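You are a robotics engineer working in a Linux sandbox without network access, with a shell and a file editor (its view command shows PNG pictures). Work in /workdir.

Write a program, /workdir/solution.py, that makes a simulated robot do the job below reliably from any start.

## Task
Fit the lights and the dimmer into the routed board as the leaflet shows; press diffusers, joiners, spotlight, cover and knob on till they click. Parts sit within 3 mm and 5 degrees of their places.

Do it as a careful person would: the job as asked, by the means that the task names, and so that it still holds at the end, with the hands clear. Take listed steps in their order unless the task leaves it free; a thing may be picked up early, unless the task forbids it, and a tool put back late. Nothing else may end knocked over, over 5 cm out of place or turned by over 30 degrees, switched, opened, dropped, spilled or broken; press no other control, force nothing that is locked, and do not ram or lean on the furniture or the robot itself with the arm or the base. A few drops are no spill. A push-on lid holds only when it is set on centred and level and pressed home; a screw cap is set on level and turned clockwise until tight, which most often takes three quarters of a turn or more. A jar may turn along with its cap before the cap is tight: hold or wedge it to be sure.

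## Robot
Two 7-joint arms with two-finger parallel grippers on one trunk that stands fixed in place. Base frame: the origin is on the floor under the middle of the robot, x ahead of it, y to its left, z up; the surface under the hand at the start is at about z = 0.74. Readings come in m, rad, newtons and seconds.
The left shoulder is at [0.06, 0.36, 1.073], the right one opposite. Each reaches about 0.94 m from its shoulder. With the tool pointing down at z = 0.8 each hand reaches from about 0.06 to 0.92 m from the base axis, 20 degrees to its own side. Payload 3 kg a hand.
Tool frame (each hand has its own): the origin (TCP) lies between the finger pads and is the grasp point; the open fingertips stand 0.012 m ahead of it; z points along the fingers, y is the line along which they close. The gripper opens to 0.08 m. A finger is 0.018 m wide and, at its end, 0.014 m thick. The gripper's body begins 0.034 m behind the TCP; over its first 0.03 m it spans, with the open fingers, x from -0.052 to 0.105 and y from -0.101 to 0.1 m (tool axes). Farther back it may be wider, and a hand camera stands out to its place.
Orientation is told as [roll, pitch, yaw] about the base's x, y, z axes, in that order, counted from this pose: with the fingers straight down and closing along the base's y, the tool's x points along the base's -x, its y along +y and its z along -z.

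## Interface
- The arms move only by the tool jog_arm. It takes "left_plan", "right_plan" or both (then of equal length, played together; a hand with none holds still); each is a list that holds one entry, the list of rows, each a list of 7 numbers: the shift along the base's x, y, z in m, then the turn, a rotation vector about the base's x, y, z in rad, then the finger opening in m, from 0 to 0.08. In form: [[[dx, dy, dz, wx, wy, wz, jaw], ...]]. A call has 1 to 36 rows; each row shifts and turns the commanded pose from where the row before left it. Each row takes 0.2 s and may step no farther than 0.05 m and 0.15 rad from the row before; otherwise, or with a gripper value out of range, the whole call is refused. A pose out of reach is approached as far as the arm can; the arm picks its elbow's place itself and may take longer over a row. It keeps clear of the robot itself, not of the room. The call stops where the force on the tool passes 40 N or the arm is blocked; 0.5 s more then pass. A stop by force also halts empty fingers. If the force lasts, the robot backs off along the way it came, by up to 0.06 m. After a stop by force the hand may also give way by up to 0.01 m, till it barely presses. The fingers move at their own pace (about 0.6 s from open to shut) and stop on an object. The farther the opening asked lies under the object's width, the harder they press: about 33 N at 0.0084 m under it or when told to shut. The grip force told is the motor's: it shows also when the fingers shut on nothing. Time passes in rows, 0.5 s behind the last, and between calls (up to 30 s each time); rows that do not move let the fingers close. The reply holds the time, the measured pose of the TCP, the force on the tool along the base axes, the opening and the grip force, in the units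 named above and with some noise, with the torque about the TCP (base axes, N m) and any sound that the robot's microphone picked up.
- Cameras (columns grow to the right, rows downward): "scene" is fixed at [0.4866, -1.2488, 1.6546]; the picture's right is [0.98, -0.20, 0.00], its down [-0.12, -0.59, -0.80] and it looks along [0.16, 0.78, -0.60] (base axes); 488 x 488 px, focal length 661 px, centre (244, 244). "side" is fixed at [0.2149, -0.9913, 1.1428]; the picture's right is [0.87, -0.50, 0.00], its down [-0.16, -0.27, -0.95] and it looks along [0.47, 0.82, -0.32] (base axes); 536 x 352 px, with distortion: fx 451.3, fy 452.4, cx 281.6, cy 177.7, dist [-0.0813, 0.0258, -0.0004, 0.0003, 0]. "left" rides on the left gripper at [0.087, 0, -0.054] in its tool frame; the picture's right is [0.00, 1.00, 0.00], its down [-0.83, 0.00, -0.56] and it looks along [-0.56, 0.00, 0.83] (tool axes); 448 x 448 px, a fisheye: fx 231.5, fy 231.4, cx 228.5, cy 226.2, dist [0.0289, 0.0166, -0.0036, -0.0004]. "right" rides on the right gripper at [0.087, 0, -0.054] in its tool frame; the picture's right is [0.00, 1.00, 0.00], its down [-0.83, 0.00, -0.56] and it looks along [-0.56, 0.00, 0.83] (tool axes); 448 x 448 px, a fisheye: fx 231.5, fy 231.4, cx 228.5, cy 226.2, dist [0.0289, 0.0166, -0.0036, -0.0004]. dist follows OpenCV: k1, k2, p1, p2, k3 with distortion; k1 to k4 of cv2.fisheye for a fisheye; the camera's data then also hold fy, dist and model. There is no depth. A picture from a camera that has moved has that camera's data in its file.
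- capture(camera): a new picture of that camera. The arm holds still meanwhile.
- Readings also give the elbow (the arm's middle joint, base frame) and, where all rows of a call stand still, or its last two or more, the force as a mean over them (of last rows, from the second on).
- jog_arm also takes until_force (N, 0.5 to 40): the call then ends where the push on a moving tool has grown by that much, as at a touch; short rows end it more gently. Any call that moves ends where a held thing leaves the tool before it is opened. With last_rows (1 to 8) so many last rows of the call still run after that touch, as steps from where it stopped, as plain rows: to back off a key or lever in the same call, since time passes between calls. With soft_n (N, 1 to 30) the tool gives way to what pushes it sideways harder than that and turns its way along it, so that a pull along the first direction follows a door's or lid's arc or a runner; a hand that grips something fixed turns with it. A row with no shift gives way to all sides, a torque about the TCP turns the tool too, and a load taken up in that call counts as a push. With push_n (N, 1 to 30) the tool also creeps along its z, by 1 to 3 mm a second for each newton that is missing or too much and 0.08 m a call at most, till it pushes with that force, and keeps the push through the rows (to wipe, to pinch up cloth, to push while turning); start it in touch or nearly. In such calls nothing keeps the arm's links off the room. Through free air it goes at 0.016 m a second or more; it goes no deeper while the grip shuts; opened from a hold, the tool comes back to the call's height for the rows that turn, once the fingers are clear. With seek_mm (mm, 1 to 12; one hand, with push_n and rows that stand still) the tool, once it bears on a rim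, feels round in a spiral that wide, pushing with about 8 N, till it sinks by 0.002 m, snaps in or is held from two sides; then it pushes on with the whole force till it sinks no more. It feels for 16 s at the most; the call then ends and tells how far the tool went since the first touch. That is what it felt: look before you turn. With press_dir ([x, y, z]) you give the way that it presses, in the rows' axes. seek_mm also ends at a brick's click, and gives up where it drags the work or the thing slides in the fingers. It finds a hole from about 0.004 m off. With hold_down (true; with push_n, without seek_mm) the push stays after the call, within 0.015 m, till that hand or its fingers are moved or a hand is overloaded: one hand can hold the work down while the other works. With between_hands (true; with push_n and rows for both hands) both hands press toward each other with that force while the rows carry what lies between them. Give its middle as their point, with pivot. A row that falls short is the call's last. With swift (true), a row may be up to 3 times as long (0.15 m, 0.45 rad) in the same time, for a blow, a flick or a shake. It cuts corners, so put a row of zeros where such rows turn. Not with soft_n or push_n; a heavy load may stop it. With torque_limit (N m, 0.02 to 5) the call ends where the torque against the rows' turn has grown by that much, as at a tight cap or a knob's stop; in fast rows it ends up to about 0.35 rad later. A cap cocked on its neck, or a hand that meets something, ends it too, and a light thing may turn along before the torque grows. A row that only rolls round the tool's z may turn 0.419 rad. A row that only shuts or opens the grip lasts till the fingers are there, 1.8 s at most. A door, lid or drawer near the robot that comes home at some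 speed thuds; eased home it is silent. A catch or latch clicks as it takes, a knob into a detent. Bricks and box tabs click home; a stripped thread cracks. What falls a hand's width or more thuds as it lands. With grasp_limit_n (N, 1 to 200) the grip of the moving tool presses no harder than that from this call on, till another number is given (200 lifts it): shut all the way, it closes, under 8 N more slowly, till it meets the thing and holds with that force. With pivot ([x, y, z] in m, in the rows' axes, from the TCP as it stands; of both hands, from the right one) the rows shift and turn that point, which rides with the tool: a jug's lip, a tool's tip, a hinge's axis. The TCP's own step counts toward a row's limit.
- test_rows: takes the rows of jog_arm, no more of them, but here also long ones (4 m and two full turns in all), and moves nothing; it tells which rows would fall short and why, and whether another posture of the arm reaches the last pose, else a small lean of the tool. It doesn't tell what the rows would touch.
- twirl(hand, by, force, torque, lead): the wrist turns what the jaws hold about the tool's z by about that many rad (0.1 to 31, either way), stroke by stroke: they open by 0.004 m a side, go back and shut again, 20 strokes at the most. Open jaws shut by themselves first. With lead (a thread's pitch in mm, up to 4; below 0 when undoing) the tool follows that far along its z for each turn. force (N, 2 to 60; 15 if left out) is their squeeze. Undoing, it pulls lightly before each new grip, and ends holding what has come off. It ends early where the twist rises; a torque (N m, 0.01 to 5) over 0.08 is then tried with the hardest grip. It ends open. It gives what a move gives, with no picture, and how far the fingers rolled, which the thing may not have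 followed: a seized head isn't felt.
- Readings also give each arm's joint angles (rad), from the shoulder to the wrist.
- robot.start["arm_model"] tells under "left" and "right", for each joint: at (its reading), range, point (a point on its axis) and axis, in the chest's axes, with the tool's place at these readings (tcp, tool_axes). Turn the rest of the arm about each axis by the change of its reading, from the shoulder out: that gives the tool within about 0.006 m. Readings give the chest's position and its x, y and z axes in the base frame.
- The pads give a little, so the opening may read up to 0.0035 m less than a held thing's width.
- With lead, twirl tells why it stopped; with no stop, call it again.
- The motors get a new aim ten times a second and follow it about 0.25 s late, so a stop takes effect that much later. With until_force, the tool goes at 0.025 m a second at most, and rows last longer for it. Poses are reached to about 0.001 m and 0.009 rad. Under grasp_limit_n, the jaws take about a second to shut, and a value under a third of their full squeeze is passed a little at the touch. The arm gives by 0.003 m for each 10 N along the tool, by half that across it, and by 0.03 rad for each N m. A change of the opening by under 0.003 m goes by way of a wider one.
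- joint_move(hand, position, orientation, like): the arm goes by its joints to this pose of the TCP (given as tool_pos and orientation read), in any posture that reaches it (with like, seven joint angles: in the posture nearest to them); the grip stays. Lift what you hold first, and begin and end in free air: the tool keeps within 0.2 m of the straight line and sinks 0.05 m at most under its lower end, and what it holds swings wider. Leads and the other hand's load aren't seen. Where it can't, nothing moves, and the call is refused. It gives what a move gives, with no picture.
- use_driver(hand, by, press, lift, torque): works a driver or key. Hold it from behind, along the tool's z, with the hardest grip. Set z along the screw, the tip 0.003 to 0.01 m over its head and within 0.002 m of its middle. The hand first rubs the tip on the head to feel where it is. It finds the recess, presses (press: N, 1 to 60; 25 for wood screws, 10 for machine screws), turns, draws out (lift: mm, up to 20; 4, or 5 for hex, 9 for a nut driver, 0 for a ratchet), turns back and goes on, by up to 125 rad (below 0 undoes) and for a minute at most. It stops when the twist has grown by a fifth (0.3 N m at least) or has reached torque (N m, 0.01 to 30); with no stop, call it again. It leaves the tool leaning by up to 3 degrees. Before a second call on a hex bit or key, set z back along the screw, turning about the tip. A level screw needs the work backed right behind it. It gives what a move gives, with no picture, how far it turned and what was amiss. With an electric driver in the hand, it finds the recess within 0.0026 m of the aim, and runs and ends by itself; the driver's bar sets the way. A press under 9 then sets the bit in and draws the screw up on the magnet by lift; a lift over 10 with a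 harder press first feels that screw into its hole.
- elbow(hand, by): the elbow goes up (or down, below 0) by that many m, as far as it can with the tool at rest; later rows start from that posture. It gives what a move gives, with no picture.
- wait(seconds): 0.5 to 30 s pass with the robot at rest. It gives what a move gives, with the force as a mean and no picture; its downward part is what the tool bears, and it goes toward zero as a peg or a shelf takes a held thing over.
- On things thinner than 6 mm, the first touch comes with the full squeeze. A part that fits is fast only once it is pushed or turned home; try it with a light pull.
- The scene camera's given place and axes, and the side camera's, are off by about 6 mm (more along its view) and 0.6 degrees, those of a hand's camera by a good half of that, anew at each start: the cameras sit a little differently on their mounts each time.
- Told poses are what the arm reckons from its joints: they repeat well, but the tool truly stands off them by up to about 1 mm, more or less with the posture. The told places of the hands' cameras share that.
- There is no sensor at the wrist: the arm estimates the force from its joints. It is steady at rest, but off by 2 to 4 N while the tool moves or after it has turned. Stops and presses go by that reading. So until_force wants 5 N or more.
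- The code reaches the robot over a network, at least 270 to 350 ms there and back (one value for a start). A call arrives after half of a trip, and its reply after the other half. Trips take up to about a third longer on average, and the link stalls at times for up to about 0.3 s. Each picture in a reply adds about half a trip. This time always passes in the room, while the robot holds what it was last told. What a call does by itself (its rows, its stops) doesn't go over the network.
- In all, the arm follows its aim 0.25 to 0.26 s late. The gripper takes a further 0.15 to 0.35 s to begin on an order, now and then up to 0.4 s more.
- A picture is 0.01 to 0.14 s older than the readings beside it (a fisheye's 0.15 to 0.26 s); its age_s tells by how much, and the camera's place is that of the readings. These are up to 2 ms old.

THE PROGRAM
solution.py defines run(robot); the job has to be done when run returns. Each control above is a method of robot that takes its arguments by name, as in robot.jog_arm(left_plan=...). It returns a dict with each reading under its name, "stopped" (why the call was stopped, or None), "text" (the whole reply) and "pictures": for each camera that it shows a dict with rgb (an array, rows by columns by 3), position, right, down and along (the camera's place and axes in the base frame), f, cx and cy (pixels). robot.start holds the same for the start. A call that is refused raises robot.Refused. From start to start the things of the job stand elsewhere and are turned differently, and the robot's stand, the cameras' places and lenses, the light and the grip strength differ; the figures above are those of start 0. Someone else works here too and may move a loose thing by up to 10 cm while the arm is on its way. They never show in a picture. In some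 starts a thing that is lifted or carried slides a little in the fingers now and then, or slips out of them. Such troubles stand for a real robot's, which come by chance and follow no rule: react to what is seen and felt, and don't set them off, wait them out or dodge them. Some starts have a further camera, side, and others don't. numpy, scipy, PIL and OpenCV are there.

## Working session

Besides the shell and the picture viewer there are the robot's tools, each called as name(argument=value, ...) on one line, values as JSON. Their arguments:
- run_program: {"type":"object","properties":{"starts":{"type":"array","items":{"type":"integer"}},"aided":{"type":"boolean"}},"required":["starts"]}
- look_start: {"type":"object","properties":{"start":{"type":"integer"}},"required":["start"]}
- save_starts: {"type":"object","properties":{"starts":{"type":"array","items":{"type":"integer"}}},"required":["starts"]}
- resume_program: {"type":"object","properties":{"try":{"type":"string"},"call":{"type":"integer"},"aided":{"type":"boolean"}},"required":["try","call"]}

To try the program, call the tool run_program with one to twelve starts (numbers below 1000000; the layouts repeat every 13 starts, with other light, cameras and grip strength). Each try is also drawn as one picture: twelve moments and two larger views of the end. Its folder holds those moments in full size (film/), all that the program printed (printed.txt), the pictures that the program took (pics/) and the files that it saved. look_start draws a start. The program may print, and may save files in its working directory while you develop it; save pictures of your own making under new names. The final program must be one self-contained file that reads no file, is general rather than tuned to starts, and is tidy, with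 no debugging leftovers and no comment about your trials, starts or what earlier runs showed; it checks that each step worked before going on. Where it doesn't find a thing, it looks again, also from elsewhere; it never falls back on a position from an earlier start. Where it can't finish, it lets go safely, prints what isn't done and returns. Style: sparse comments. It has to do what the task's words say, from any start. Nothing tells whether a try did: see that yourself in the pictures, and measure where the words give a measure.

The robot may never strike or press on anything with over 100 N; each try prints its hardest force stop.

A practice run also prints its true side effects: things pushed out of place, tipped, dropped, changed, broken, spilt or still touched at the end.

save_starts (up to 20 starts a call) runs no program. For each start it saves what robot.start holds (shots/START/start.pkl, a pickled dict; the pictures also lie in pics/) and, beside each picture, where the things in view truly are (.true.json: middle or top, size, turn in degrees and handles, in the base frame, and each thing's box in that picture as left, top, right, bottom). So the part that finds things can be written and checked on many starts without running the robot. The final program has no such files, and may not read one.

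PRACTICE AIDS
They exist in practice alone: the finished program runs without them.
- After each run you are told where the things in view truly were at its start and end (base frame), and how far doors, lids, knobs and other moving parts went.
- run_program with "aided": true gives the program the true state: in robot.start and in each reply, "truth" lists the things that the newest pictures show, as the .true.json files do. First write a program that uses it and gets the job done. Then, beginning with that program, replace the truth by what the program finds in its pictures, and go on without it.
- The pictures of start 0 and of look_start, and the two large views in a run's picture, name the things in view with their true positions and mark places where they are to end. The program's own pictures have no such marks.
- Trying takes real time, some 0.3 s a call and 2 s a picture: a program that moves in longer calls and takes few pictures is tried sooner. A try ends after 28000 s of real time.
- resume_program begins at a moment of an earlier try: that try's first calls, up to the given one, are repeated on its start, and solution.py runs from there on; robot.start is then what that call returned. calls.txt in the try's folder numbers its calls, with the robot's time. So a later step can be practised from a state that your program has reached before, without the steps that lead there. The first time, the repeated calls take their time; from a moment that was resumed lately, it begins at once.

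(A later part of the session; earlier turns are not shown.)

View /workdir/v/s1.png

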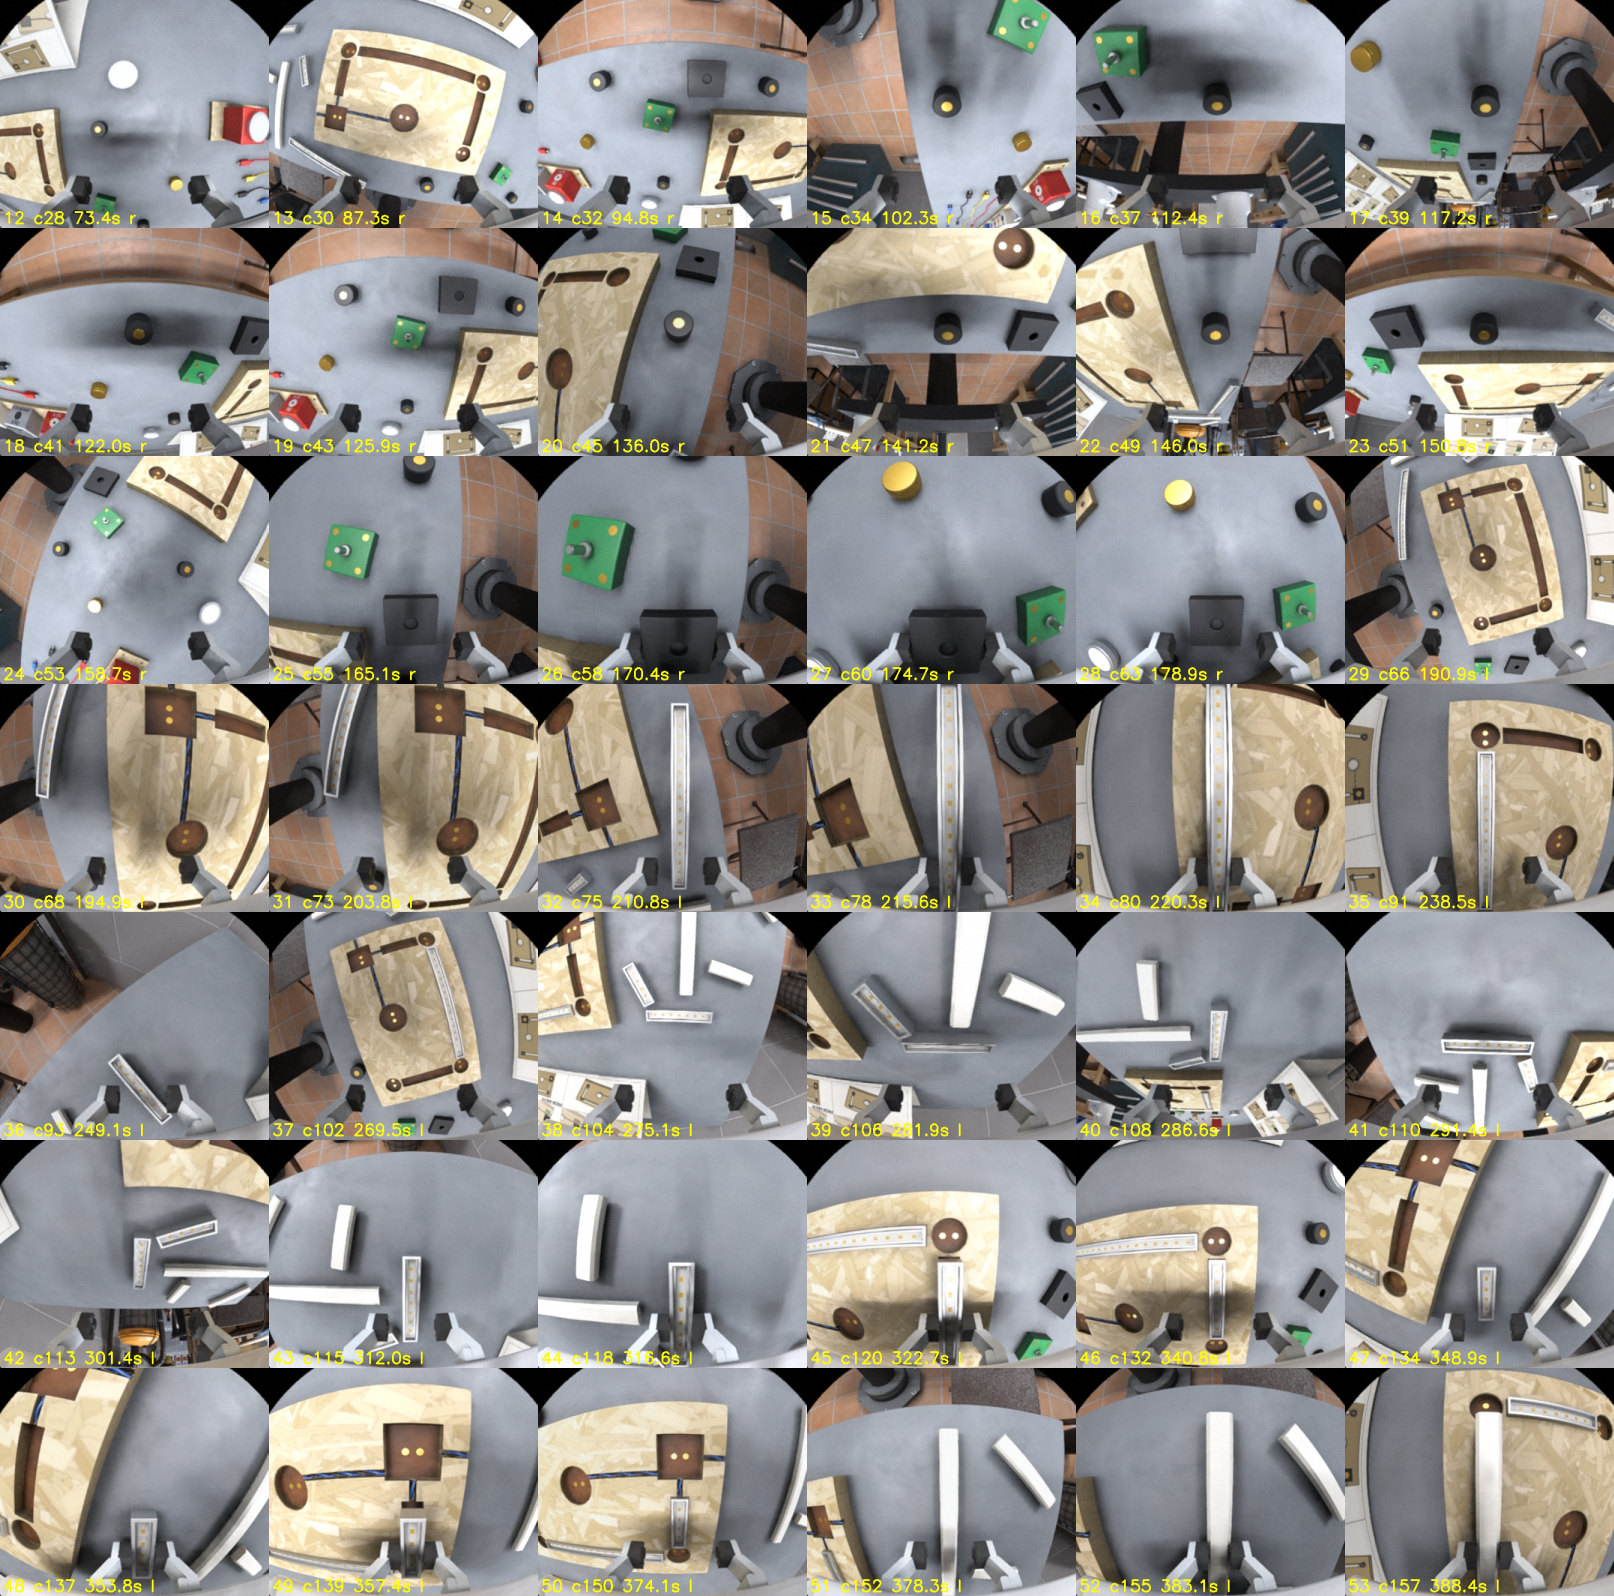

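View /workdir/v/s2.png

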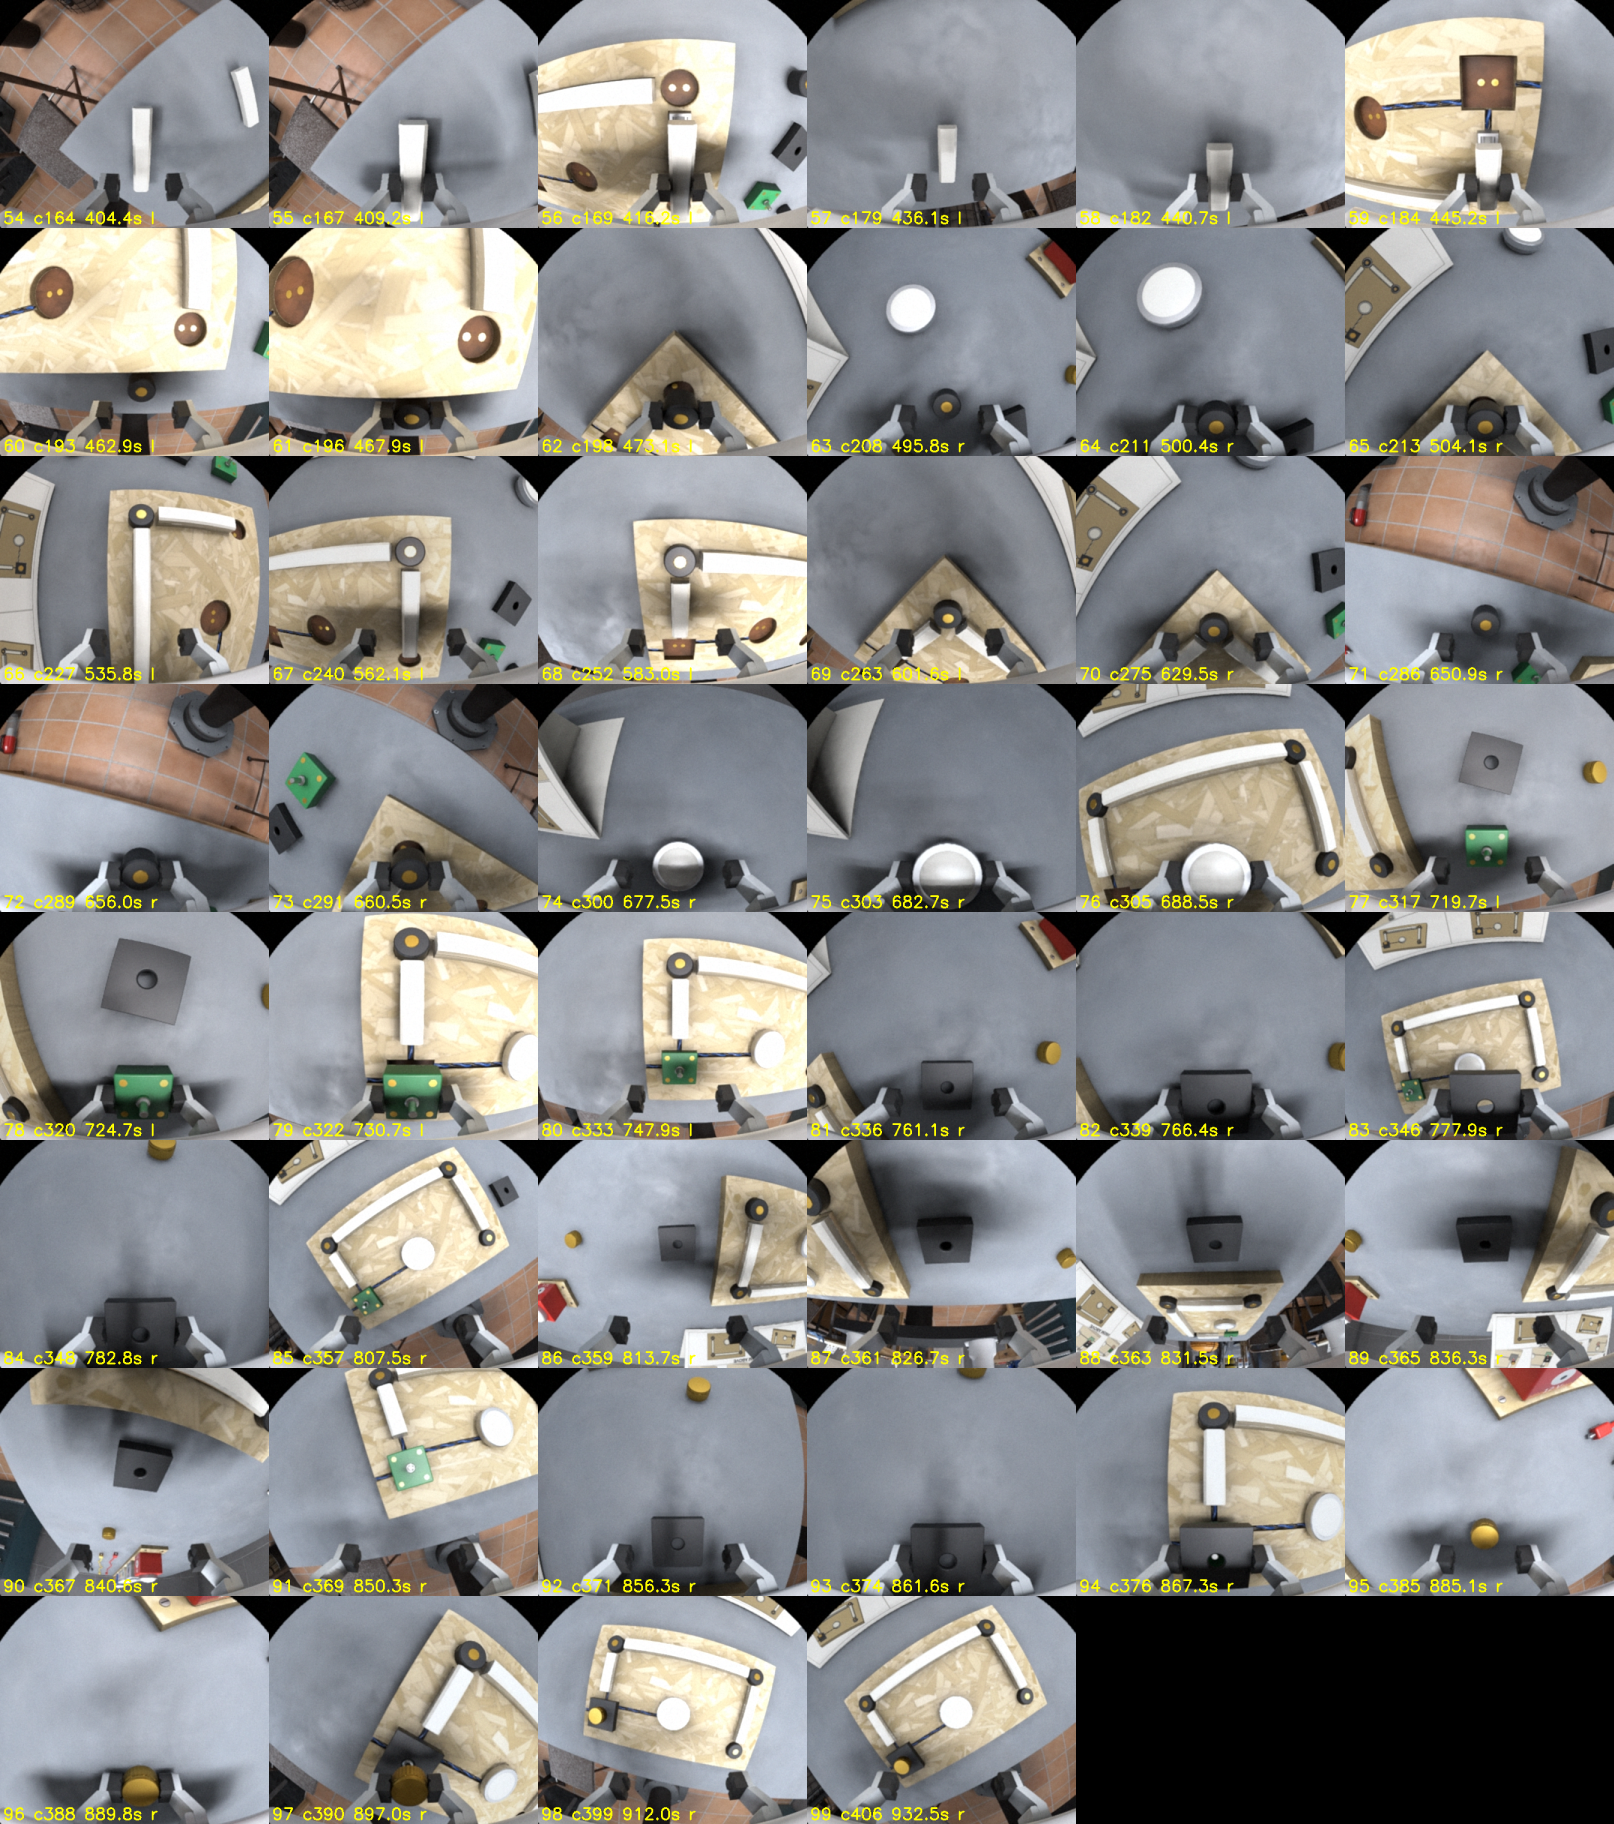

